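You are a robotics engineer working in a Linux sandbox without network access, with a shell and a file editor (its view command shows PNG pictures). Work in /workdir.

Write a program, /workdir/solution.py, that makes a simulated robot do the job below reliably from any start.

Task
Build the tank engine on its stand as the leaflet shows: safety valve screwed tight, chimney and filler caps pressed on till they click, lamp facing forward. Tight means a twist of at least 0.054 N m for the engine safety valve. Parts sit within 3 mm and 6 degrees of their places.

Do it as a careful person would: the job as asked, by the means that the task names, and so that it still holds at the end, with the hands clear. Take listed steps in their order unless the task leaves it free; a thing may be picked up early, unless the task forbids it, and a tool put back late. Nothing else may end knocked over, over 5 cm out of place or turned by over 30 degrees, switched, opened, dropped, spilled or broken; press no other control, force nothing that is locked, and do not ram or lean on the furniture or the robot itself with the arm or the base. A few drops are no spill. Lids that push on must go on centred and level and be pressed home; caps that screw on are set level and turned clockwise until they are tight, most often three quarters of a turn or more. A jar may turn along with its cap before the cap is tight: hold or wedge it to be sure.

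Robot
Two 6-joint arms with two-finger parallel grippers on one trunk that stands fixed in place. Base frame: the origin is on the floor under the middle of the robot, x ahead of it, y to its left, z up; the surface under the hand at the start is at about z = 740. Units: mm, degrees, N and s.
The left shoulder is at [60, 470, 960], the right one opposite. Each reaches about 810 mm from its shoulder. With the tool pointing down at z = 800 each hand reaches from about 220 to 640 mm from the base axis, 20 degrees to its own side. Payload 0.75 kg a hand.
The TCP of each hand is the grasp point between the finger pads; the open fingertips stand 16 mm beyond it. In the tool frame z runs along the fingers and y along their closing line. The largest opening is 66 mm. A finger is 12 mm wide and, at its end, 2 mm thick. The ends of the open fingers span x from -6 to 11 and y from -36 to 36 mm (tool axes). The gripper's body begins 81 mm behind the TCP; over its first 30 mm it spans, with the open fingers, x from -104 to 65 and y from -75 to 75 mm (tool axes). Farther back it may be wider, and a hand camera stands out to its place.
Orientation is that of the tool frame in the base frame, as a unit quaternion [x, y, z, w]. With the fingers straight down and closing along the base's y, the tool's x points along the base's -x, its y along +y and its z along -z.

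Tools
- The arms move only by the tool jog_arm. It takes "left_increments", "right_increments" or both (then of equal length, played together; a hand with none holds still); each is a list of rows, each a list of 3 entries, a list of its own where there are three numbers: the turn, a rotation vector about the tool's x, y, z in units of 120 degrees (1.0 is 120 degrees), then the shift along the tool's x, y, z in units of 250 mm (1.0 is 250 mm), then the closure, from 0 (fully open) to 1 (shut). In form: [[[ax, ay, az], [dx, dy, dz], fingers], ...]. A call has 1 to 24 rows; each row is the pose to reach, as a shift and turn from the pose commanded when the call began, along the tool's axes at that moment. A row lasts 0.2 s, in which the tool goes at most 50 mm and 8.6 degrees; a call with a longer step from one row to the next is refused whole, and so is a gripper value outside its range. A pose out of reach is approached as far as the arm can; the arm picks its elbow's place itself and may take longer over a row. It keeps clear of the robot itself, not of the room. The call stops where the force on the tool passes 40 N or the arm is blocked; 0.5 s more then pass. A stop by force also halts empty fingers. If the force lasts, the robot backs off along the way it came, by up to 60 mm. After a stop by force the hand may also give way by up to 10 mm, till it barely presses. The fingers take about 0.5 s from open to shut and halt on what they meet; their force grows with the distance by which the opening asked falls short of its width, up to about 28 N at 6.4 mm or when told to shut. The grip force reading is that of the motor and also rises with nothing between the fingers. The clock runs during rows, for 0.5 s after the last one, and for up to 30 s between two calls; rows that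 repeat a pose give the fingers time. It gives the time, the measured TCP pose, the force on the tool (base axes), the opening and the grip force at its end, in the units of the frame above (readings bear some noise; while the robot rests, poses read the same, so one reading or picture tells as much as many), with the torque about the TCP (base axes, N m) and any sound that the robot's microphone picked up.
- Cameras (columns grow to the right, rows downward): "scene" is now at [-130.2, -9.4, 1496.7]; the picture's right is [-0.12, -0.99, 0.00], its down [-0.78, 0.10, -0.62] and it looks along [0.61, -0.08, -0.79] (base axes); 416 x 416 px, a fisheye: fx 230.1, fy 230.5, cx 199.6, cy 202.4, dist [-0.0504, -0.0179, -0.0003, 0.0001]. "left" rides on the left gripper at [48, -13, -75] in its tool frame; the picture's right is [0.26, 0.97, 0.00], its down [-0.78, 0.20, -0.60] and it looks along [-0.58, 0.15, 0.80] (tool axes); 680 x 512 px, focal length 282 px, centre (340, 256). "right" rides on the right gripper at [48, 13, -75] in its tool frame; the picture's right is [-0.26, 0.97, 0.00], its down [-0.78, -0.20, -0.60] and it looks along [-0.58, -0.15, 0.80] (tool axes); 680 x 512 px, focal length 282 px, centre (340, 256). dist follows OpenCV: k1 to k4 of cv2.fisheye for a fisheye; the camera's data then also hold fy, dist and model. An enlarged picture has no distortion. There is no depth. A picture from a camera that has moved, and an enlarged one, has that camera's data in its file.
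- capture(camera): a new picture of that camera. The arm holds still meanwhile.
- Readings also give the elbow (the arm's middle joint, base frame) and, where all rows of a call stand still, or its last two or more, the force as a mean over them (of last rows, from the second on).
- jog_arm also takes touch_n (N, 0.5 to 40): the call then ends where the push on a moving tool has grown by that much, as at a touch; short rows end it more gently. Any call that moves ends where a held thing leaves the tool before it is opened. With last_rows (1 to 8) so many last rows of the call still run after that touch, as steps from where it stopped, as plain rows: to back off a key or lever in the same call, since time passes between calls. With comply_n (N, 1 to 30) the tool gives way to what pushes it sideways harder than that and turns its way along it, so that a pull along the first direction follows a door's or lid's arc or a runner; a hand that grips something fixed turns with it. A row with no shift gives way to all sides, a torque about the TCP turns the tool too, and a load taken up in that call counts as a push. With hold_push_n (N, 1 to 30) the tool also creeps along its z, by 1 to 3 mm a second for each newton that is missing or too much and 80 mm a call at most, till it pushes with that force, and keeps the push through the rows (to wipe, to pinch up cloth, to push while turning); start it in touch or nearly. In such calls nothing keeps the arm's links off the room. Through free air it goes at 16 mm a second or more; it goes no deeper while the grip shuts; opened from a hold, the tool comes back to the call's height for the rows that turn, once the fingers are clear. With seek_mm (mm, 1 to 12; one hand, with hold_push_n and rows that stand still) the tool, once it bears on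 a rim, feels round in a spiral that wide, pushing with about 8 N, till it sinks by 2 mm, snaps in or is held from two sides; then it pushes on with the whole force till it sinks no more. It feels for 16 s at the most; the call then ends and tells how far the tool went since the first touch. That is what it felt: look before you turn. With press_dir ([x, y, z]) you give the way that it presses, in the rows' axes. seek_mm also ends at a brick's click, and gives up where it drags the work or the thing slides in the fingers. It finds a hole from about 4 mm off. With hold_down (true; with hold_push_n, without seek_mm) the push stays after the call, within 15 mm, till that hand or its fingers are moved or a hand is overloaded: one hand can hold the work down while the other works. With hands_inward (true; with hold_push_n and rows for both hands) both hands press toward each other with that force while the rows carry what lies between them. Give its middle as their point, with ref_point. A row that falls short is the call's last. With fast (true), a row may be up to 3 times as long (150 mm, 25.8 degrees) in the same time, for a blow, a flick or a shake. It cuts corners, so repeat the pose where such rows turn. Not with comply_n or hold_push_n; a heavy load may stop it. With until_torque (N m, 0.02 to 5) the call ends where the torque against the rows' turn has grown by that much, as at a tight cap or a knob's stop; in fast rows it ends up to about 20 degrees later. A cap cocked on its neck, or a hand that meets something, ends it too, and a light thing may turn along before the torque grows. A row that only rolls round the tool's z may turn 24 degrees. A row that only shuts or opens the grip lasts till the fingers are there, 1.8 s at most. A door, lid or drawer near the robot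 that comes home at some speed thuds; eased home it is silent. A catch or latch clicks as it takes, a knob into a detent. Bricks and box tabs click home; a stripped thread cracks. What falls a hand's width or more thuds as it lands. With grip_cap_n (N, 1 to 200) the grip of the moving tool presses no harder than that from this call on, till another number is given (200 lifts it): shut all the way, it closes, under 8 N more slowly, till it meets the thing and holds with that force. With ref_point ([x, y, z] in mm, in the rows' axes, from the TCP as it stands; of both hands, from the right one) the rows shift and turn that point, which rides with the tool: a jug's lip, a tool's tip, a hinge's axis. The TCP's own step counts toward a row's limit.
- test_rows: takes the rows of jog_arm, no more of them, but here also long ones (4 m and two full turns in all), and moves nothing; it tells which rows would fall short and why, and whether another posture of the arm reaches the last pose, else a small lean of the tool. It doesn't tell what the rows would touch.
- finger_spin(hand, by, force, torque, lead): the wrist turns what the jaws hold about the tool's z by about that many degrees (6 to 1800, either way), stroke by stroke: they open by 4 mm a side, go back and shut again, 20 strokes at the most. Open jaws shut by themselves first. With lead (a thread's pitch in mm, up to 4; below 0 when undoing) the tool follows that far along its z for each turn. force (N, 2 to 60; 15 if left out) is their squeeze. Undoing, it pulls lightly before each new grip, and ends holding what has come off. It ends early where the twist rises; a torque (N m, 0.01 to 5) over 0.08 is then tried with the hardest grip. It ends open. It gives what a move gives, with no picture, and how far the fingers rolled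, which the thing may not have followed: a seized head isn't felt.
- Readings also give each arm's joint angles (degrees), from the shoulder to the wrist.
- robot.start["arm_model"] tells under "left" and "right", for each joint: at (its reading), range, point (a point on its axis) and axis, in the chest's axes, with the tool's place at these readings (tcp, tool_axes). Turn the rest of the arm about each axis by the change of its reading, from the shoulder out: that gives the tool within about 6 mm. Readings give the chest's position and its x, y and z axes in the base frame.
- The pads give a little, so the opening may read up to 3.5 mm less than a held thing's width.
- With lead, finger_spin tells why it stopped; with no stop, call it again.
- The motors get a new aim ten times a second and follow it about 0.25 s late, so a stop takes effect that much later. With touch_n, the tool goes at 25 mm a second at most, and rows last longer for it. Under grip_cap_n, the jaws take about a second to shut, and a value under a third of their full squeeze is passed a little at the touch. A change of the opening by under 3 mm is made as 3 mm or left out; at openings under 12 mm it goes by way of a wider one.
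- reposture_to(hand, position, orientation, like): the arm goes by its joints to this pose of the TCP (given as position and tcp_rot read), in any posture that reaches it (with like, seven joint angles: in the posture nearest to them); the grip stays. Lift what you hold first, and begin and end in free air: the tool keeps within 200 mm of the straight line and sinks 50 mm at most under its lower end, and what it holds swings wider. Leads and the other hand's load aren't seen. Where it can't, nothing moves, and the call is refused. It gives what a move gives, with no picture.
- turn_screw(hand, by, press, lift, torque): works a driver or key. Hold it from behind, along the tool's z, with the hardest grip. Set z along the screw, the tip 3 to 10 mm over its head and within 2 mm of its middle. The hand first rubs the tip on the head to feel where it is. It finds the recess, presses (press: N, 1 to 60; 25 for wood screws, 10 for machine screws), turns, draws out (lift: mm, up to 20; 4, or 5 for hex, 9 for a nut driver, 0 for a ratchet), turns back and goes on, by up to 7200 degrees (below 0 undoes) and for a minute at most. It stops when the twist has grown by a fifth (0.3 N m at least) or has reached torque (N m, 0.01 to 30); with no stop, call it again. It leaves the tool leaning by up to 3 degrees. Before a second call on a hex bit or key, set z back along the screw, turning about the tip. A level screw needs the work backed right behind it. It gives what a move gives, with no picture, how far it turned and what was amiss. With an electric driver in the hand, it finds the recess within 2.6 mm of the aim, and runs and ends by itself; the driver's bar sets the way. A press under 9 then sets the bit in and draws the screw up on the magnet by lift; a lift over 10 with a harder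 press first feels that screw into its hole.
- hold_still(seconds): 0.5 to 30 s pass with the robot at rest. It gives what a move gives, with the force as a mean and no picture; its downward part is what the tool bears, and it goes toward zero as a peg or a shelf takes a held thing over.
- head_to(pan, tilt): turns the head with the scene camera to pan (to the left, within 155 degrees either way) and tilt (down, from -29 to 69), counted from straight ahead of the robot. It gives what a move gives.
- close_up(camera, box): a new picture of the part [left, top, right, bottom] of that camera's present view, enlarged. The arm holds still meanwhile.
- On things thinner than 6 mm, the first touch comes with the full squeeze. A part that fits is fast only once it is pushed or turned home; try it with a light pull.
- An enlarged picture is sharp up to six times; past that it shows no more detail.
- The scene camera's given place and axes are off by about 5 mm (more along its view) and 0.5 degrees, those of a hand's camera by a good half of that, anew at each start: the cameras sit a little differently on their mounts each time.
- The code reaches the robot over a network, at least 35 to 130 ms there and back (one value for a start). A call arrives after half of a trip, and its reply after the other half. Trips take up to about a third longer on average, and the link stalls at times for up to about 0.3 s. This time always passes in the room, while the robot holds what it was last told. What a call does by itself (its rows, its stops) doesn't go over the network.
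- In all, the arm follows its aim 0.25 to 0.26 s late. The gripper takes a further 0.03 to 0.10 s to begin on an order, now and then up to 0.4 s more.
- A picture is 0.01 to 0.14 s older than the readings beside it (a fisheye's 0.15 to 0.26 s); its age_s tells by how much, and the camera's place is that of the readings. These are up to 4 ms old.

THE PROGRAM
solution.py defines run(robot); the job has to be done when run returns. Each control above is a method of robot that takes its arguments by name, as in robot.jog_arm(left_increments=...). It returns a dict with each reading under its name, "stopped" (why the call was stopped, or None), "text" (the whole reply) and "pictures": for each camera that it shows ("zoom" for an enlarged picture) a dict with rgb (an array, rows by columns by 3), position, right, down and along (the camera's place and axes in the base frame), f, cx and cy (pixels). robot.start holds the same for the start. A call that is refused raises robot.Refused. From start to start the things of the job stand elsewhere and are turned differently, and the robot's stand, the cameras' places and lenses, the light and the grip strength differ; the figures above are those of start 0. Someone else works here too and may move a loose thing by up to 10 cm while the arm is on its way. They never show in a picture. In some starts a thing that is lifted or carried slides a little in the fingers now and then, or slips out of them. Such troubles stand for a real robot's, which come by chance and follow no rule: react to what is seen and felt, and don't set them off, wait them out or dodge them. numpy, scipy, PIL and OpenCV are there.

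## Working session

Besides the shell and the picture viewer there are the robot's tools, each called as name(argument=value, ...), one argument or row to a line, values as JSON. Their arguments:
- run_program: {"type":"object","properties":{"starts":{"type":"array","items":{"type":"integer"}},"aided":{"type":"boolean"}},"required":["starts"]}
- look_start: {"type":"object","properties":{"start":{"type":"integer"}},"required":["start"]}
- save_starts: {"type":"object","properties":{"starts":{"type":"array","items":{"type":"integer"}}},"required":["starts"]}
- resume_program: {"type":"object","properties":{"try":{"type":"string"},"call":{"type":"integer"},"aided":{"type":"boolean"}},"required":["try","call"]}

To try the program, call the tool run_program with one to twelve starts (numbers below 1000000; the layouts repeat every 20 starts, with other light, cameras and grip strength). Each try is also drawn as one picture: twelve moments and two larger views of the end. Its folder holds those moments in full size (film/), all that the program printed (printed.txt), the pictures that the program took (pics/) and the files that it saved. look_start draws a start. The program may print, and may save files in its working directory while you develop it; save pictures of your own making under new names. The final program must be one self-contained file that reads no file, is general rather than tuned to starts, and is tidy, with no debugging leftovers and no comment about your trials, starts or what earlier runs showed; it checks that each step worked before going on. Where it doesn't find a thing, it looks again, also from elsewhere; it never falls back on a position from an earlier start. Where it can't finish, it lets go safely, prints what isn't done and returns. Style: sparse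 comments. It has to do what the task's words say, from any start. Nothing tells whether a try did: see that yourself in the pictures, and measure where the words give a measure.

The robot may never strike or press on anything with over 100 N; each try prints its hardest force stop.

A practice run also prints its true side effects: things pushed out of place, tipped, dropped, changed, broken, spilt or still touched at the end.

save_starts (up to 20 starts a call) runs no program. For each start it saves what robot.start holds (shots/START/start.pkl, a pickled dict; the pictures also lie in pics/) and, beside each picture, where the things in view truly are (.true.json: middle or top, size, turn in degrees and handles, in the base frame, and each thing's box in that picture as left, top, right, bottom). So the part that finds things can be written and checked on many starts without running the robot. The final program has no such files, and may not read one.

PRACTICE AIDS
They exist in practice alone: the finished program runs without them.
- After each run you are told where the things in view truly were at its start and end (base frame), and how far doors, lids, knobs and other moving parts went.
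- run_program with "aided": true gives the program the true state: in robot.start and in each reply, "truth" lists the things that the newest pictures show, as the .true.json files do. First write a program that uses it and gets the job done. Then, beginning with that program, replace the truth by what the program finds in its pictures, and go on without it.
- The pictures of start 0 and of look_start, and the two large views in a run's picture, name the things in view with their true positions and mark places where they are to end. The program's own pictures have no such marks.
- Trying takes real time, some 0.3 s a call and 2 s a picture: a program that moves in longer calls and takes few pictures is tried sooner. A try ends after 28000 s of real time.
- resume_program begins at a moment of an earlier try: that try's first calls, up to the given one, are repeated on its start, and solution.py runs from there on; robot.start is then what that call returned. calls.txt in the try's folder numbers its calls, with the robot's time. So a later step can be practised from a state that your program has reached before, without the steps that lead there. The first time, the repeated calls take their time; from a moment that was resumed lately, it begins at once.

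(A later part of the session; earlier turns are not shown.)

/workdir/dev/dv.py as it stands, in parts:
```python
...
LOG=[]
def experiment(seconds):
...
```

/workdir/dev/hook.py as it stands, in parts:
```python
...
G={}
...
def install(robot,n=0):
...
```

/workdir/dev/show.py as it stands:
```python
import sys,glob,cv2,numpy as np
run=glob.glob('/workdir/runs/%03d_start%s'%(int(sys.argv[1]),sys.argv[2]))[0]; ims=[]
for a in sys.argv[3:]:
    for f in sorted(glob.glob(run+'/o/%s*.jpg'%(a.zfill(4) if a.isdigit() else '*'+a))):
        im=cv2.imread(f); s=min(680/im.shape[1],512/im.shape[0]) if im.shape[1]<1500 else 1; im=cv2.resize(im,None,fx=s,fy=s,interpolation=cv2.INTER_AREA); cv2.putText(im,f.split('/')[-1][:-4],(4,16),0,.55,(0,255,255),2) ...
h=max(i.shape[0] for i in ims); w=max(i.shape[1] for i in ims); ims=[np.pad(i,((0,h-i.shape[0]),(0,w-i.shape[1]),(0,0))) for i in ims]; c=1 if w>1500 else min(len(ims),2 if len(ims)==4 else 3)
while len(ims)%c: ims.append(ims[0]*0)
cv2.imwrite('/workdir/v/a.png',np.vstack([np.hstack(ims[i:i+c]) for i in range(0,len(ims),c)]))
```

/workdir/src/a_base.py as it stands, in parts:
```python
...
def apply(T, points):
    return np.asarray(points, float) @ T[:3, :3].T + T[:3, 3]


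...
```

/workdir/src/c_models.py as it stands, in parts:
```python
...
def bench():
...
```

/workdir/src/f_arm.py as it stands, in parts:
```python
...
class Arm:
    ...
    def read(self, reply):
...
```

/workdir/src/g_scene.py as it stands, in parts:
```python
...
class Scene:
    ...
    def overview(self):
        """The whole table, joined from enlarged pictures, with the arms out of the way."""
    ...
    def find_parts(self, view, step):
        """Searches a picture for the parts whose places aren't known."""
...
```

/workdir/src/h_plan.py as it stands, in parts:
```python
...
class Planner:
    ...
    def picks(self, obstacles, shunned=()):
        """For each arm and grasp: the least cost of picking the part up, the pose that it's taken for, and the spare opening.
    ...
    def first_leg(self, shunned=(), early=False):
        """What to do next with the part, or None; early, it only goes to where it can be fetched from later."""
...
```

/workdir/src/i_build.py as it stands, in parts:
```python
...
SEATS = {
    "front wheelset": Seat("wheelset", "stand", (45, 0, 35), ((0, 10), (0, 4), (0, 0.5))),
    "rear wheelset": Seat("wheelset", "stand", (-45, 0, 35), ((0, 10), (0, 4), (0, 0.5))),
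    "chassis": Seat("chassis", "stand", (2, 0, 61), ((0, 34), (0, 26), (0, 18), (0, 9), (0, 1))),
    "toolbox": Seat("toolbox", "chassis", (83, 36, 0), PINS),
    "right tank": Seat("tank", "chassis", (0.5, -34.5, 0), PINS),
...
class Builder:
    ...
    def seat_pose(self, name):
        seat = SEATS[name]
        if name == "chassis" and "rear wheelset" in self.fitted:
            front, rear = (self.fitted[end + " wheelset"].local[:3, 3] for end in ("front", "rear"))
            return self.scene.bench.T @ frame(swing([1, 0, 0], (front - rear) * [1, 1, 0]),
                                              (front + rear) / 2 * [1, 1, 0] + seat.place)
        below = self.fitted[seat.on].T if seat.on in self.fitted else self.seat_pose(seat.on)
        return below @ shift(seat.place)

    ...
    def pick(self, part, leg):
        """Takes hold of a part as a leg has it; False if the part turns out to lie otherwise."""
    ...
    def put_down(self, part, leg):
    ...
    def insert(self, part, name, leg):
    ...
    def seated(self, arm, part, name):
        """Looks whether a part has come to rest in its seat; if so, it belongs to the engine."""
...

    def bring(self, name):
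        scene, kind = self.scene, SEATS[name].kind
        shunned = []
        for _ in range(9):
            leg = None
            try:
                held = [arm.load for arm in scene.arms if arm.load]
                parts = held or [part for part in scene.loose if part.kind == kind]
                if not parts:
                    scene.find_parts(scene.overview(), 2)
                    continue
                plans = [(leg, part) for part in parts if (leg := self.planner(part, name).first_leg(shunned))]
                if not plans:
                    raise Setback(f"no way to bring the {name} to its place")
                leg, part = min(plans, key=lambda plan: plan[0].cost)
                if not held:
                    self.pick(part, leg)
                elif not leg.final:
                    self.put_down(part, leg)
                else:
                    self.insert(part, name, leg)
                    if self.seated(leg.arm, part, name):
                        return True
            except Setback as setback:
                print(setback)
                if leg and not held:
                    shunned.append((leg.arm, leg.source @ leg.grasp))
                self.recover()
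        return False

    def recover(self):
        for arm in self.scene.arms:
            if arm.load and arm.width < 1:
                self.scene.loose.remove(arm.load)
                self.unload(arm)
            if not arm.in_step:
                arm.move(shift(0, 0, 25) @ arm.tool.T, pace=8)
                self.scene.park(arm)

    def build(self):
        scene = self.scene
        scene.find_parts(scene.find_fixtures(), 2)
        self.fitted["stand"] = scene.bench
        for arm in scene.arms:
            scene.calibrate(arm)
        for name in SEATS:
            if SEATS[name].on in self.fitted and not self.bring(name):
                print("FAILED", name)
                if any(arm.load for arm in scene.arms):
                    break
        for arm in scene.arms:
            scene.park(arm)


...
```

```bash
cd /workdir && python3 - <<'EOF'
def sub(f,a,b,n=1):
    s=open(f).read(); assert s.count(a)>=1,(f,a); open(f,'w').write(s.replace(a,b) if n==0 else s.replace(a,b,n))
f='src/i_build.py'
s=open(f).read()
a=s.index("    def bring(self, name):"); b=s.index("    def recover(self):")
s=s[:a]+'''    def shut_in(self, part, name):
        """Whether the engine will be in the way of a part by the time it is due."""
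        if apply(inv(self.scene.bench.T), part.middle)[1] > -30:
            return False
        due = [seat.kind for seat in SEATS.values()]
        planner = self.planner(part, name, [other for other in self.scene.loose if due.index(other.kind) < due.index(part.kind)])
        later = planner.picks(planner.obstacles + planner.ghosts)[0].min()
        return later > 5 and later > planner.picks(planner.obstacles)[0].min() + 1.5

    def bring(self, name, early=False):
        """Brings a part to its seat; early, it only fetches parts of that kind out from behind the stand."""
        scene, kind, shunned = self.scene, SEATS[name].kind, []
        for _ in range(9):
            leg = None
            try:
                held = [arm.load for arm in scene.arms if arm.load]
                parts = held or [part for part in scene.loose if part.kind == kind and (not early or self.shut_in(part, name))]
                if not parts and early:
                    return True
                if not parts:
                    scene.find_parts(scene.overview(), 2)
                    continue
                plans = [(leg, part) for part in parts if (leg := self.planner(part, name).first_leg(shunned, early))]
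                if not plans:
                    print(f"no way to bring the {name} to its place")
                    return False
                leg, part = min(plans, key=lambda plan: plan[0].cost)
                if not held:
                    self.pick(part, leg)
                elif not leg.final:
                    self.put_down(part, leg)
                else:
                    self.insert(part, name, leg)
                    if self.seated(leg.arm, part, name):
                        return True
            except Setback as setback:
                print(setback)
                if leg and not held:
                    shunned.append((leg.arm, leg.source @ leg.grasp))
                self.recover()
        return False

'''+s[b:]
s=s.replace('''        for name in SEATS:
            if SEATS[name].on''','''        for name in list(SEATS)[:2:-1]:
            self.bring(name, early=True)
        for name in SEATS:
            if SEATS[name].on''')
s=s.replace('''        below = self.fitted[seat.on].T if''','''        below = self.fitted[seat.on].T if''')
open(f,'w').write(s)
EOF
cat > solution.py <<'EOF'
import sys; sys.path.insert(0,'/workdir/dev')
from hook import *
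@experiment(2400)
def run(robot):
    B=G['B']=Builder(install(robot)); LOG.append(G['spy'].texts)
    B.build(); print(len(B.fitted)-1,'fitted',G['spy'].t,time.process_time())
EOF
```

```text
(no output)
```

run_program(
  starts=[0,8,11,19],
  aided=true,
)

```text
start 0: the program ran to its end; ended at 331 s after 232 calls; force stops 0; side effects: lo frames is still touched; picture: runs/023_start0/film.png
truly, at the start (base frame, mm): wheelset middle [385.0, 136.0, 771.0], turned -90.0 degrees; wheelset middle [321.0, -2.0, 765.0], turned -65.0 degrees; engine chassis middle [400.0, -178.0, 770.0], turned -94.0 degrees; side tank middle [449.0, 44.0, 767.0], turned 57.0 degrees; side tank middle [485.0, 161.0, 767.0], turned 134.0 degrees; smokebox middle [623.0, -64.0, 784.0], turned 78.0 degrees; engine boiler middle [635.0, 210.0, 779.0], turned 43.0 degrees; gas tank middle [602.0, -607.0, 753.0], turned 178.0 degrees; engine cab middle [585.0, -380.0, 791.0], turned -94.0 degrees; coal bunker middle [429.0, -582.0, 749.0], turned 82.0 degrees; cab roof middle [331.0, -453.0, 761.0], turned 179.0 degrees; steam dome middle [532.0, -557.0, 762.0], turned -95.0 degrees; sand dome middle [368.0, -346.0, 760.0], turned -92.0 degrees; head lamp middle [613.0, -113.0, 761.0], turned 154.0 degrees; footplate toolbox middle [398.0, -414.0, 758.0], turned -180.0 degrees; engine safety valve middle [665.0, 92.0, 748.0], turned -167.0 degrees
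truly, at the end (base frame, mm): wheelset middle [530.0, -225.0, 784.0], turned -90.0 degrees; wheelset middle [530.0, -135.0, 784.0], turned 90.0 degrees; engine chassis middle [337.0, -569.0, 1001.0], turned 179.0 degrees; side tank middle [449.0, 44.0, 767.0], turned 57.0 degrees; side tank middle [485.0, 161.0, 767.0], turned 134.0 degrees; smokebox middle [474.0, -388.0, 784.0], turned 11.0 degrees; engine boiler middle [635.0, 210.0, 779.0], turned 42.0 degrees; gas tank middle [602.0, -607.0, 753.0], turned 178.0 degrees; engine cab middle [585.0, -380.0, 791.0], turned -94.0 degrees; coal bunker middle [429.0, -582.0, 749.0], turned 82.0 degrees; cab roof middle [331.0, -453.0, 761.0], turned 179.0 degrees; steam dome middle [532.0, -557.0, 762.0], turned -96.0 degrees; sand dome middle [368.0, -346.0, 760.0], turned -93.0 degrees; head lamp middle [302.0, -171.0, 752.0], turned 11.0 degrees; footplate toolbox middle [398.0, -414.0, 758.0], turned -180.0 degrees; engine chimney middle [302.0, -93.0, 750.0], turned 158.0 degrees
2 fitted 331.3 35.508485309

start 8: the program ran to its end; ended at 283 s after 213 calls; force stops 0; side effects: lo frames is still touched; picture: runs/023_start8/film.png
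truly, at the start (base frame, mm): wheelset middle [463.0, 314.0, 770.0], turned -15.0 degrees; wheelset middle [353.0, 181.0, 770.0], turned -100.0 degrees; engine chassis middle [350.0, -28.0, 770.0], turned -94.0 degrees; side tank middle [410.0, 245.0, 767.0], turned -90.0 degrees; side tank middle [317.0, 342.0, 767.0], turned 177.0 degrees; smokebox middle [570.0, -3.0, 784.0], turned 162.0 degrees; engine boiler middle [576.0, 297.0, 782.0], turned -55.0 degrees; gas tank middle [491.0, -447.0, 753.0], turned -178.0 degrees; engine cab middle [710.0, -260.0, 782.0], turned -177.0 degrees; coal bunker middle [286.0, -288.0, 767.0], turned -90.0 degrees; cab roof middle [367.0, -391.0, 761.0], turned -33.0 degrees; steam dome middle [264.0, -209.0, 757.0], turned 103.0 degrees; sand dome middle [455.0, -276.0, 760.0], turned -5.0 degrees; head lamp middle [540.0, -278.0, 761.0], turned 137.0 degrees; footplate toolbox middle [449.0, -327.0, 758.0], turned 21.0 degrees; engine safety valve middle [560.0, 60.0, 767.0], turned -90.0 degrees
truly, at the end (base frame, mm): wheelset middle [479.0, 15.0, 784.0], turned 90.0 degrees; wheelset middle [479.0, -75.0, 784.0], turned -90.0 degrees; engine chassis middle [354.0, -516.0, 1007.0], turned 2.0 degrees; side tank middle [410.0, 245.0, 767.0], turned -90.0 degrees; side tank middle [317.0, 342.0, 767.0], turned 177.0 degrees; smokebox middle [419.0, 422.0, 775.0], turned 10.0 degrees; engine boiler middle [576.0, 297.0, 782.0], turned -55.0 degrees; gas tank middle [491.0, -447.0, 753.0], turned -178.0 degrees; engine cab middle [710.0, -260.0, 782.0], turned -177.0 degrees; coal bunker middle [286.0, -288.0, 767.0], turned -90.0 degrees; cab roof middle [367.0, -391.0, 761.0], turned -33.0 degrees; steam dome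 middle [264.0, -209.0, 757.0], turned 103.0 degrees; sand dome middle [455.0, -276.0, 760.0], turned -5.0 degrees; head lamp middle [540.0, -278.0, 761.0], turned 137.0 degrees; footplate toolbox middle [449.0, -327.0, 758.0], turned 21.0 degrees; engine chimney middle [561.0, -368.0, 759.0], turned -3.0 degrees
2 fitted 282.7 23.037358443

start 11: the program ran to its end; ended at 156 s after 111 calls; force stops 2, the hardest at 40 N; side effects: lo frames is still touched; picture: runs/023_start11/film.png
truly, at the start (base frame, mm): wheelset middle [471.0, 315.0, 770.0], turned 25.0 degrees; wheelset middle [354.0, 232.0, 770.0], turned -101.0 degrees; engine chassis middle [400.0, 22.0, 770.0], turned -94.0 degrees; side tank middle [376.0, 415.0, 764.0], turned -26.0 degrees; side tank middle [515.0, 295.0, 767.0], turned -89.0 degrees; smokebox middle [627.0, 278.0, 784.0], turned 175.0 degrees; engine boiler middle [668.0, 364.0, 779.0], turned -33.0 degrees; gas tank middle [686.0, -275.0, 764.0], turned 130.0 degrees; engine cab middle [599.0, -211.0, 791.0], turned -126.0 degrees; coal bunker middle [353.0, -303.0, 767.0], turned 73.0 degrees; cab roof middle [437.0, -343.0, 761.0], turned 176.0 degrees; steam dome middle [399.0, -164.0, 762.0], turned -33.0 degrees; sand dome middle [335.0, -348.0, 760.0], turned 109.0 degrees; head lamp middle [571.0, -288.0, 761.0], turned 21.0 degrees; footplate toolbox middle [449.0, -192.0, 758.0], turned -98.0 degrees; engine safety valve middle [665.0, 178.0, 748.0], turned 64.0 degrees
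truly, at the end (base frame, mm): wheelset middle [530.0, 65.0, 784.0], turned 90.0 degrees; wheelset middle [515.0, -40.0, 778.0], turned 82.0 degrees; engine chassis middle [531.0, 51.0, 811.0], turned -91.0 degrees; side tank middle [376.0, 415.0, 764.0], turned -26.0 degrees; side tank middle [515.0, 295.0, 767.0], turned -89.0 degrees; smokebox middle [627.0, 278.0, 784.0], turned 175.0 degrees; gas tank middle [686.0, -275.0, 764.0], turned 130.0 degrees; engine cab middle [599.0, -211.0, 791.0], turned -126.0 degrees; coal bunker middle [353.0, -303.0, 767.0], turned 73.0 degrees; cab roof middle [437.0, -343.0, 761.0], turned 176.0 degrees; steam dome middle [399.0, -164.0, 762.0], turned -33.0 degrees; sand dome middle [335.0, -348.0, 760.0], turned 109.0 degrees; head lamp middle [571.0, -288.0, 761.0], turned 21.0 degrees; footplate toolbox middle [449.0, -192.0, 758.0], turned -98.0 degrees; erecting stand middle [530.0, 20.0, 766.0], turned -90.0 degrees; tank engine board middle [485.0, 20.0, 750.0], turned -90.0 degrees
build
    if SEATS[name].on in self.fitted and not self.bring(name):
                                             ~~~~~~~~~~^^^^^^
  File "/workdir/src/i_build.py", line 227, in bring
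    self.recover()
    ~~~~~~~~~~~~^^
  File "/workdir/src/i_build.py", line 237, in recover
    self.scene.park(arm)
    ~~~~~~~~~~~~~~~^^^^^
  File "/workdir/src/g_scene.py", line 133, in park
    arm.follow(self.route(arm, arm.pose(q)))
    ~~~~~~~~~~^^^^^^^^^^^^^^^^^^^^^^^^^^^^^^
  File "/workdir/src/f_arm.py", line 147, in follow
    self.jog(chunk)
    ~~~~~~~~^^^^^^^
  File "/workdir/src/f_arm.py", line 124, in jog
    raise Setback(f"the {self.hand} arm stopped: {self.reply['stopped'] or 'out of reach'}")
f_arm.Setback: the left arm stopped: stopped in row 3 (left hand): the force on the tool passed its limit at 40 N (the readings are from after the stop); the commanded pose is now the measured one

start 19: the program ran to its end; ended at 199 s after 152 calls; force stops 2, the hardest at 40 N; side effects: lo frames is still touched; picture: runs/023_start19/film.png
truly, at the start (base frame, mm): wheelset middle [320.0, 377.0, 770.0], turned -25.0 degrees; wheelset middle [422.0, 271.0, 770.0], turned -95.0 degrees; engine chassis middle [350.0, 72.0, 770.0], turned -94.0 degrees; side tank middle [462.0, 352.0, 767.0], turned 76.0 degrees; side tank middle [363.0, 465.0, 764.0], turned -153.0 degrees; smokebox middle [630.0, 349.0, 775.0], turned 177.0 degrees; engine boiler middle [591.0, 435.0, 779.0], turned 21.0 degrees; gas tank middle [546.0, -223.0, 773.0], turned -150.0 degrees; engine cab middle [520.0, -373.0, 762.0], turned 83.0 degrees; coal bunker middle [423.0, -130.0, 767.0], turned -94.0 degrees; cab roof middle [307.0, -232.0, 761.0], turned -100.0 degrees; steam dome middle [460.0, -260.0, 762.0], turned 59.0 degrees; sand dome middle [286.0, -137.0, 760.0], turned -140.0 degrees; head lamp middle [489.0, -176.0, 761.0], turned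 -29.0 degrees; footplate toolbox middle [422.0, -266.0, 758.0], turned -91.0 degrees; engine safety valve middle [608.0, 85.0, 748.0], turned -131.0 degrees
truly, at the end (base frame, mm): wheelset middle [500.0, 2.0, 778.0], turned -82.0 degrees; wheelset middle [479.0, 114.0, 784.0], turned 91.0 degrees; engine chassis middle [481.0, 105.0, 810.0], turned -86.0 degrees; side tank middle [462.0, 352.0, 767.0], turned 76.0 degrees; side tank middle [363.0, 465.0, 764.0], turned -153.0 degrees; gas tank middle [546.0, -223.0, 773.0], turned -151.0 degrees; engine cab middle [520.0, -373.0, 762.0], turned 83.0 degrees; coal bunker middle [423.0, -130.0, 767.0], turned -94.0 degrees; cab roof middle [307.0, -232.0, 761.0], turned -100.0 degrees; steam dome middle [460.0, -260.0, 762.0], turned 59.0 degrees; head lamp middle [489.0, -176.0, 761.0], turned -29.0 degrees; footplate toolbox middle [422.0, -266.0, 758.0], turned -91.0 degrees; engine safety valve middle [622.0, 143.0, 748.0], turned -10.0 degrees; engine chimney middle [576.0, -91.0, 759.0], turned -69.0 degrees; filler cap middle [519.0, -118.0, 755.0], turned 75.0 degrees; filler cap middle [531.0, -154.0, 755.0], turned 3.0 degrees
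build
    if SEATS[name].on in self.fitted and not self.bring(name):
                                             ~~~~~~~~~~^^^^^^
  File "/workdir/src/i_build.py", line 227, in bring
    self.recover()
    ~~~~~~~~~~~~^^
  File "/workdir/src/i_build.py", line 237, in recover
    self.scene.park(arm)
    ~~~~~~~~~~~~~~~^^^^^
  File "/workdir/src/g_scene.py", line 133, in park
    arm.follow(self.route(arm, arm.pose(q)))
    ~~~~~~~~~~^^^^^^^^^^^^^^^^^^^^^^^^^^^^^^
  File "/workdir/src/f_arm.py", line 147, in follow
    self.jog(chunk)
    ~~~~~~~~^^^^^^^
  File "/workdir/src/f_arm.py", line 124, in jog
    raise Setback(f"the {self.hand} arm stopped: {self.reply['stopped'] or 'out of reach'}")
f_arm.Setback: the left arm stopped: stopped in row 3 (left hand): the force on the tool passed its limit at 40 N (the readings are from after the stop); the commanded pose is now the measured one
```

```bash
cd /workdir; for s in 0 8 11 19; do echo == $s; grep -E 'SEATED|>>>|!' runs/023_start$s/trace.txt | cut -c1-200; done
```

```text
== 0
115 184s >>> down [-1.1, 0.3, 1.0] [0.2, 0.4, 0.0]
119 188s SEATED front wheelset m 0.81 [0.6, 0.3, 0.3] [-0.1, 0.4, 0.2] truth-me [-8.6, 2.9, 0.6] t4 y90.0 cpu 32
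141 213s >>> down [-0.2, 0.4, 0.6] [0.5, 0.1, 0.1]
145 216s SEATED rear wheelset m 0.81 [-0.2, 0.4, 0.3] [-0.1, -0.4, 0.0] truth-me [-8.1, 2.7, 0.7] t34 y-90.0 cpu 33
156 236s    ! jog_arm None stopped in row 3 (right hand): the held thing left the tool; the commanded pose is now the measured one
156 236s >>> the right arm stopped: stopped in row 3 (right hand): the held thing left the tool; the commanded pose is now the measured one
189 271s >>> the chassis didn't go down
200 286s >>> the chassis didn't go down
210 300s >>> the chassis didn't go down
221 314s >>> the chassis didn't go down
231 328s >>> the chassis didn't go down
231 328s >>> FAILED chassis
== 8
81 116s >>> down [-0.7, -0.3, 1.2] [0.5, 0.4, 0.1]
85 120s SEATED front wheelset m 0.81 [0.3, -0.3, 0.6] [-0.2, -0.3, 0.1] truth-me [-0.4, -7.9, -1.4] t33 y90.0 cpu 20
113 146s >>> down [1.8, 0.2, 1.0] [0.2, -0.4, 0.2]
117 150s SEATED rear wheelset m 0.81 [-0.0, 0.4, 0.7] [-0.2, -0.3, 0.1] truth-me [0.3, -7.6, -1.5] t16 y-90.0 cpu 21
140 184s >>> the chassis didn't go down
150 198s >>> the chassis didn't go down
161 213s >>> the chassis didn't go down
172 228s >>> the chassis didn't go down
182 240s >>> the chassis didn't go down
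192 253s >>> the chassis didn't go down
202 266s >>> the chassis didn't go down
212 279s >>> the chassis didn't go down
212 279s >>> FAILED chassis
== 11
54 81s >>> down [0.2, 0.4, 1.2] [-0.2, -0.2, 0.1]
58 85s SEATED front wheelset m 0.82 [-0.3, 0.3, 0.6] [-0.2, 0.0, 0.0] truth-me [-0.9, 1.4, -0.4] t37 y90.0 cpu 17
86 121s >>> down [-0.8, -1.0, 1.5] [-0.0, -0.0, 0.2]
90 124s SEATED rear wheelset m 0.81 [0.1, -0.4, 0.5] [-0.3, 0.0, 0.1] truth-me [-2.2, 1.0, -0.3] t13 y90.0 cpu 18
109 153s    ! jog_arm None stopped in row 4 (left hand): the force on the tool passed its limit at 40 N (the readings are from after the stop); the commanded pose is now the measured one
109 153s >>> the left arm stopped: stopped in row 4 (left hand): the force on the tool passed its limit at 40 N (the readings are from after the stop); the commanded pose is now the measured one
111 156s    ! jog_arm None stopped in row 3 (left hand): the force on the tool passed its limit at 40 N (the readings are from after the stop); the commanded pose is now the measured one
== 19
58 81s >>> down [-0.3, 0.3, 2.0] [0.3, 0.2, -0.1]
62 85s SEATED front wheelset m 0.75 [-0.2, 0.4, 0.1] [-0.0, 0.4, 0.4] truth-me [3.5, -9.8, -0.2] t28 y90.0 cpu 17
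85 115s >>> the rear wheelset didn't go down
97 130s >>> the rear wheelset didn't go down
110 142s >>> down [0.7, -1.0, 1.4] [0.2, -0.0, -0.0]
114 146s SEATED rear wheelset m 0.79 [0.1, -0.3, 0.2] [-0.3, -0.4, 0.0] truth-me [2.1, -10.1, -0.2] t79 y-90.0 cpu 19
134 175s >>> the chassis didn't go down
147 193s >>> the chassis didn't go down
150 196s    ! jog_arm None stopped in row 3 (left hand): the force on the tool passed its limit at 40 N (the readings are from after the stop); the commanded pose is now the measured one
150 196s >>> the left arm stopped: stopped in row 3 (left hand): the force on the tool passed its limit at 40 N (the readings are from after the stop); the commanded pose is now the measured one
152 199s    ! jog_arm None stopped in row 3 (left hand): the force on the tool passed its limit at 40 N (the readings are from after the stop); the commanded pose is now the measured one
```

```bash
cd /workdir && sed -n '/SEATED rear/,$p' runs/023_start8/trace.txt | head -40 | cut -c1-200; echo; sed -n '/SEATED rear/,$p' runs/023_start11/trace.txt | head -22 | cut -c1-200; echo;  sed -n '/SEATED rear/,$p' runs/023_start0/trace.txt | head -14 | cut -c1-200
```

```text
117 150s SEATED rear wheelset m 0.81 [-0.0, 0.4, 0.7] [-0.2, -0.3, 0.1] truth-me [0.3, -7.6, -1.5] t16 y-90.0 cpu 21
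117 150s  plan chassis right cost 0.41 final tilts 8 7 w 30.00 0.0s
121 160s    look right [2.2, 1.6, -0.0, 0.3, 0.3, -0.2]
121 160s   exam chassis True m 0.84 sh 0.54 [0.2, 0.4, -0.5, -0.0, -0.1, -0.1] w 40.80 truth-me [-0.3, -7.8, -0.9] t0 y-94.0
124 164s     creep [0.5, 1.0, 1.4] [0.1, -0.4, 0.3]
126 166s     creep [0.2, 0.3, 1.7] [0.0, 0.2, -0.4]
126 166s    settle 0.52 calls 4
127 168s     creep [0.1, 2.1, 3.2] [0.5, -0.1, -0.5]
130 170s   load chassis True m 0.83 sh 0.46 [-0.1, -0.1, 0.2, -0.2, -0.0, -0.4] w 29.60 truth-me [-0.4, -7.5, -0.4] t1 y-94.0
130 170s  plan chassis right cost 0.20 final tilts 7 8 w 29.60 0.0s
132 173s    look right [1.5, -0.2, 0.1, 0.1, 0.2, -0.0]
132 173s   load chassis True m 0.86 sh 0.46 [0.1, 0.1, 0.0, 0.4, 0.0, 0.1] w 29.60 truth-me [-0.7, -7.1, -1.0] t2 y-90.0
134 175s     creep [-2.9, -2.3, -4.3] [-0.8, 0.8, 0.1]
136 178s     creep [-1.1, -2.8, 0.3] [-0.8, 0.9, -0.1]
138 181s     creep [-1.9, -1.8, 0.1] [-0.1, 0.1, -0.1]
138 181s    settle 2.70 calls 6
139 183s     creep [0.9, -0.6, 2.6] [-0.1, 0.1, -0.1]
140 184s >>> the chassis didn't go down
140 184s  plan chassis right cost 0.20 final tilts 7 7 w 29.60 0.0s
142 185s   load chassis True m 0.80 sh 0.47 [-1.5, -0.5, 0.3, 1.7, -6.9, 0.4] w 29.60 truth-me [-0.2, -7.0, -1.5] t7 y-90.0
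144 188s     creep [-2.0, -1.7, 0.7] [-1.0, 0.8, -0.2]
146 191s     creep [-2.0, -3.0, -1.3] [-0.3, 0.4, -0.4]
148 195s     creep [-2.2, -1.1, 0.8] [-0.1, 0.2, -0.5]
148 195s    settle 3.13 calls 6
149 196s     creep [-1.5, -0.1, 2.5] [-0.3, 0.3, -0.5]
150 198s >>> the chassis didn't go down
150 198s  plan chassis right cost 0.20 final tilts 14 15 w 29.60 0.0s
152 199s   load chassis True m 0.84 sh 0.50 [-2.3, 0.0, -1.9, -0.5, -11.1, 0.2] w 29.60 truth-me [-0.3, -7.8, -0.6] t11 y-91.0
154 202s     creep [-2.3, -3.0, -3.1] [-1.2, 0.6, -0.7]
156 205s     creep [-1.2, -4.1, -2.4] [-0.1, 0.3, -0.6]
158 208s     creep [-1.1, -2.7, -1.4] [0.1, -0.2, -0.1]
158 208s    settle 3.06 calls 6
159 210s     creep [-0.4, -1.7, -1.0] [-0.2, 0.1, -0.1]
160 211s     creep [-0.2, -0.4, 2.0] [-0.2, 0.0, -0.2]
161 213s >>> the chassis didn't go down
161 213s  plan chassis right cost 0.35 final tilts 25 26 w 29.60 0.0s
163 214s   load chassis True m 0.83 sh 0.50 [-0.9, 0.1, -1.1, -0.5, -5.7, -0.0] w 29.60 truth-me [-0.9, -7.5, -1.1] t7 y-91.0
165 217s     creep [-1.4, -6.2, -7.3] [-0.9, 1.0, -0.5]
167 220s     creep [-0.7, -4.3, -1.8] [-0.2, -0.0, -0.5]
169 223s     creep [-1.3, -4.7, -4.9] [-0.1, 0.2, -0.2]

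90 124s SEATED rear wheelset m 0.81 [0.1, -0.4, 0.5] [-0.3, 0.0, 0.1] truth-me [-2.2, 1.0, -0.3] t13 y90.0 cpu 18
90 124s  plan chassis left cost 0.52 final tilts 15 15 w 30.00 0.0s
93 133s    look left [0.8, 0.5, 0.1, -0.1, 0.2, 0.1]
93 133s   exam chassis True m 0.81 sh 0.50 [0.1, 0.4, -0.3, -0.1, -0.5, 0.2] w 40.90 truth-me [-1.6, 1.8, -0.2] t0 y-94.0
96 137s     creep [-0.2, 1.1, -0.9] [0.0, -0.1, 0.2]
98 140s     creep [-0.1, -0.9, 0.8] [0.1, 0.2, -0.5]
100 142s     creep [-0.5, -1.2, 0.6] [-0.2, -0.0, 0.1]
100 142s    settle 1.44 calls 6
101 143s     creep [1.1, -0.0, 2.3] [-0.3, -0.3, 0.3]
104 146s   load chassis True m 0.84 sh 0.44 [-0.0, 0.1, 0.4, -0.1, 0.1, 0.2] w 29.80 truth-me [-1.6, 2.2, 0.1] t1 y-93.0
104 146s  plan chassis left cost 0.31 final tilts 15 15 w 29.80 0.0s
106 148s   load chassis True m 0.84 sh 0.44 [0.2, 0.1, 0.2, -0.3, 1.0, -0.2] w 29.80 truth-me [-1.7, 1.4, -0.2] t1 y-90.0
108 151s     creep [0.6, 0.3, -2.4] [1.2, 1.1, -0.3]
109 153s    ! jog_arm None stopped in row 4 (left hand): the force on the tool passed its limit at 40 N (the readings are from after the stop); the commanded pose is now the measured one
109 153s >>> the left arm stopped: stopped in row 4 (left hand): the force on the tool passed its limit at 40 N (the readings are from after the stop); the commanded pose is now the measured one
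111 156s    ! jog_arm None stopped in row 3 (left hand): the force on the tool passed its limit at 40 N (the readings are from after the stop); the commanded pose is now the measured one

145 216s SEATED rear wheelset m 0.81 [-0.2, 0.4, 0.3] [-0.1, -0.4, 0.0] truth-me [-8.1, 2.7, 0.7] t34 y-90.0 cpu 33
145 216s  plan chassis right cost 0.41 final tilts 8 8 w 30.00 0.0s
148 226s   exam chassis True m 0.88 sh 0.54 [-0.3, 0.0, 0.3, -0.6, -0.1, -0.2] w 41.20 truth-me [-8.8, 1.8, 0.8] t0 y-94.0
151 230s     creep [-0.1, -0.4, 0.0] [-0.4, -0.1, 0.2]
151 230s    settle 0.36 calls 2
152 231s     creep [0.4, 0.2, -0.0] [-0.3, -0.2, 0.2]
155 234s   load chassis True m 0.84 sh 0.46 [0.2, -0.2, -0.2, 0.2, 0.5, 0.1] w 29.80 truth-me [-8.4, 1.6, 0.5] t1 y-94.0
155 234s  plan chassis right cost 0.20 final tilts 7 7 w 29.80 0.0s
156 236s    ! jog_arm None stopped in row 3 (right hand): the held thing left the tool; the commanded pose is now the measured one
156 236s >>> the right arm stopped: stopped in row 3 (right hand): the held thing left the tool; the commanded pose is now the measured one
170 243s parts missing ['bunker']
170 243s  plan chassis right cost 0.41 final tilts 7 7 w 30.00 0.0s
172 248s   exam chassis True m 0.86 sh 0.65 [-0.5, -0.2, 0.1, -0.7, -0.7, -0.4] w 40.90 truth-me [-8.6, 1.6, 1.0] t0 y-93.0
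175 253s     creep [-0.4, -0.1, 0.0] [-0.5, 0.4, -0.1]
```

```bash
cd /workdir && sed -n '105,112p' runs/023_start11/calls.txt | cut -c1-600; python3 - <<'EOF'
import pickle
L=pickle.load(open('/workdir/runs/023_start11/log.pkl','rb'))[0]
for n,t in L:
    if 101<=n<=111:
        print(n,' '.join(l for l in t.split('\n') if l.startswith(('left_p','left_f','left_j','left_w','stopped','time')))[:400])
print(L[-3][1])
EOF
python3 dev/show.py 23 11 106; ls runs/023_start11/film
```

```text
105 148.5 s jog_arm
106 148.6 s capture
107 150.2 s jog_arm
108 151.4 s jog_arm
109 152.6 s jog_arm
110 154.4 s jog_arm
111 155.5 s jog_arm
101 time_s: 143.4 left_position: [369.4, 32.0, 789.8] left_force: [-0.9, 2.4, 2.5] left_ft_torque: [0.19, 0.12, -0.04] left_width: 40.9 left_joint angles: [51.7, 41.1, 0.0, 82.0, 11.7, 45.3, 128.0]
102 time_s: 144.6 left_position: [369.2, 31.8, 789.7] left_force: [-1.3, 3.4, 5.9] left_ft_torque: [0.04, 0.16, -0.02] left_width: 29.8 left_joint angles: [51.7, 41.1, 0.0, 81.9, 11.7, 45.3, 128.0]
103 time_s: 146.2 left_position: [366.7, 34.3, 796.1] left_force: [0.2, 0.8, -10.1] left_ft_torque: [-0.16, 0.02, 0.03] left_width: 29.8 left_joint angles: [51.8, 40.5, 0.0, 81.6, 11.3, 47.5, 128.7]
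105 time_s: 148.5 left_position: [496.1, 32.6, 846.2] left_force: [-12.2, 11.1, -3.8] left_ft_torque: [0.09, 0.26, -0.01] left_width: 29.8 left_joint angles: [42.4, 58.1, 0.0, 37.1, 8.7, 75.6, 129.2]
107 time_s: 150.2 left_position: [494.2, 30.3, 845.8] left_force: [-12.5, 10.0, -2.7] left_ft_torque: [0.02, 0.29, 0.01] left_width: 29.8 left_joint angles: [42.9, 59.0, 0.0, 35.3, 8.0, 77.0, 130.1]
108 time_s: 151.4 left_position: [500.0, 28.2, 848.4] left_force: [-14.3, 12.9, -6.1] left_ft_torque: [-0.18, 0.07, 0.02] left_width: 29.6 left_joint angles: [42.7, 61.7, 0.0, 29.4, 7.8, 80.1, 130.1]
109 time_s: 152.6 left_position: [497.9, 33.4, 829.1] left_force: [-12.9, 12.6, -4.0] left_ft_torque: [-0.14, -0.02, 0.04] left_width: 29.8 left_joint angles: [42.6, 60.4, 0.0, 35.6, 7.4, 75.7, 129.2] stopped in row 4 (left hand): the force on the tool passed its limit at 40 N (the readings are from after the stop); the commanded pose is now the measured one
110 time_s: 154.4 left_position: [497.7, 36.6, 832.5] left_force: [18.9, -15.6, -13.5] left_ft_torque: [-0.2, -0.03, -0.02] left_width: 29.8 left_joint angles: [42.4, 59.6, 0.0, 36.4, 7.4, 75.9, 129.4]
111 time_s: 155.5 left_position: [501.4, 59.0, 833.2] left_force: [-13.4, 11.0, -4.2] left_ft_torque: [-0.04, 0.08, 0.04] left_width: 29.8 left_joint angles: [40.6, 58.8, 0.0, 37.6, 7.3, 78.8, 125.3] stopped in row 3 (left hand): the force on the tool passed its limit at 40 N (the readings are from after the stop); the commanded pose is now the measured one
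time_s: 152.6
left_position: [497.9, 33.4, 829.1]
left_tcp_rot: [-0.691, 0.716, -0.077, -0.057]
left_force: [-12.9, 12.6, -4.0]
left_ft_torque: [-0.14, -0.02, 0.04]
left_width: 29.8
left_grip_force: 32.4
left_joint angles: [42.6, 60.4, 0.0, 35.6, 7.4, 75.7, 129.2]
left_elbow: [273.9, 272.9, 1056.1]
right_position: [335.8, -540.0, 1034.3]
right_tcp_rot: [0.0, 1.0, 0.001, 0.004]
right_force: [0.5, -0.1, 0.9]
right_ft_torque: [0.03, 0.12, -0.01]
right_width: 12.0
right_grip_force: 0.1
right_joint angles: [-14.3, -14.1, 0.0, 110.1, 0.2, 83.6, -14.4]
right_elbow: [45.0, -465.9, 1264.9]
left joints allow a turn about the tool's z of: [300.0, -40.0]
chest position: [0.0, -0.0, 960.1]
chest axes: [[1.0, 0.0, -0.0001], [0.0, 1.0, 0.0], [0.0001, 0.0, 1.0]]
head pan, tilt: [0.0, 50.0]
stops so far: 1, the hardest at 40 N
stopped in row 4 (left hand): the force on the tool passed its limit at 40 N (the readings are from after the stop); the commanded pose is now the measured one
00_0s.png
01_5s.png
02_21s.png
03_48s.png
04_60s.png
05_72s.png
06_83s.png
07_94s.png
08_106s.png
09_129s.png
10_143s.png
11_156s.png
```

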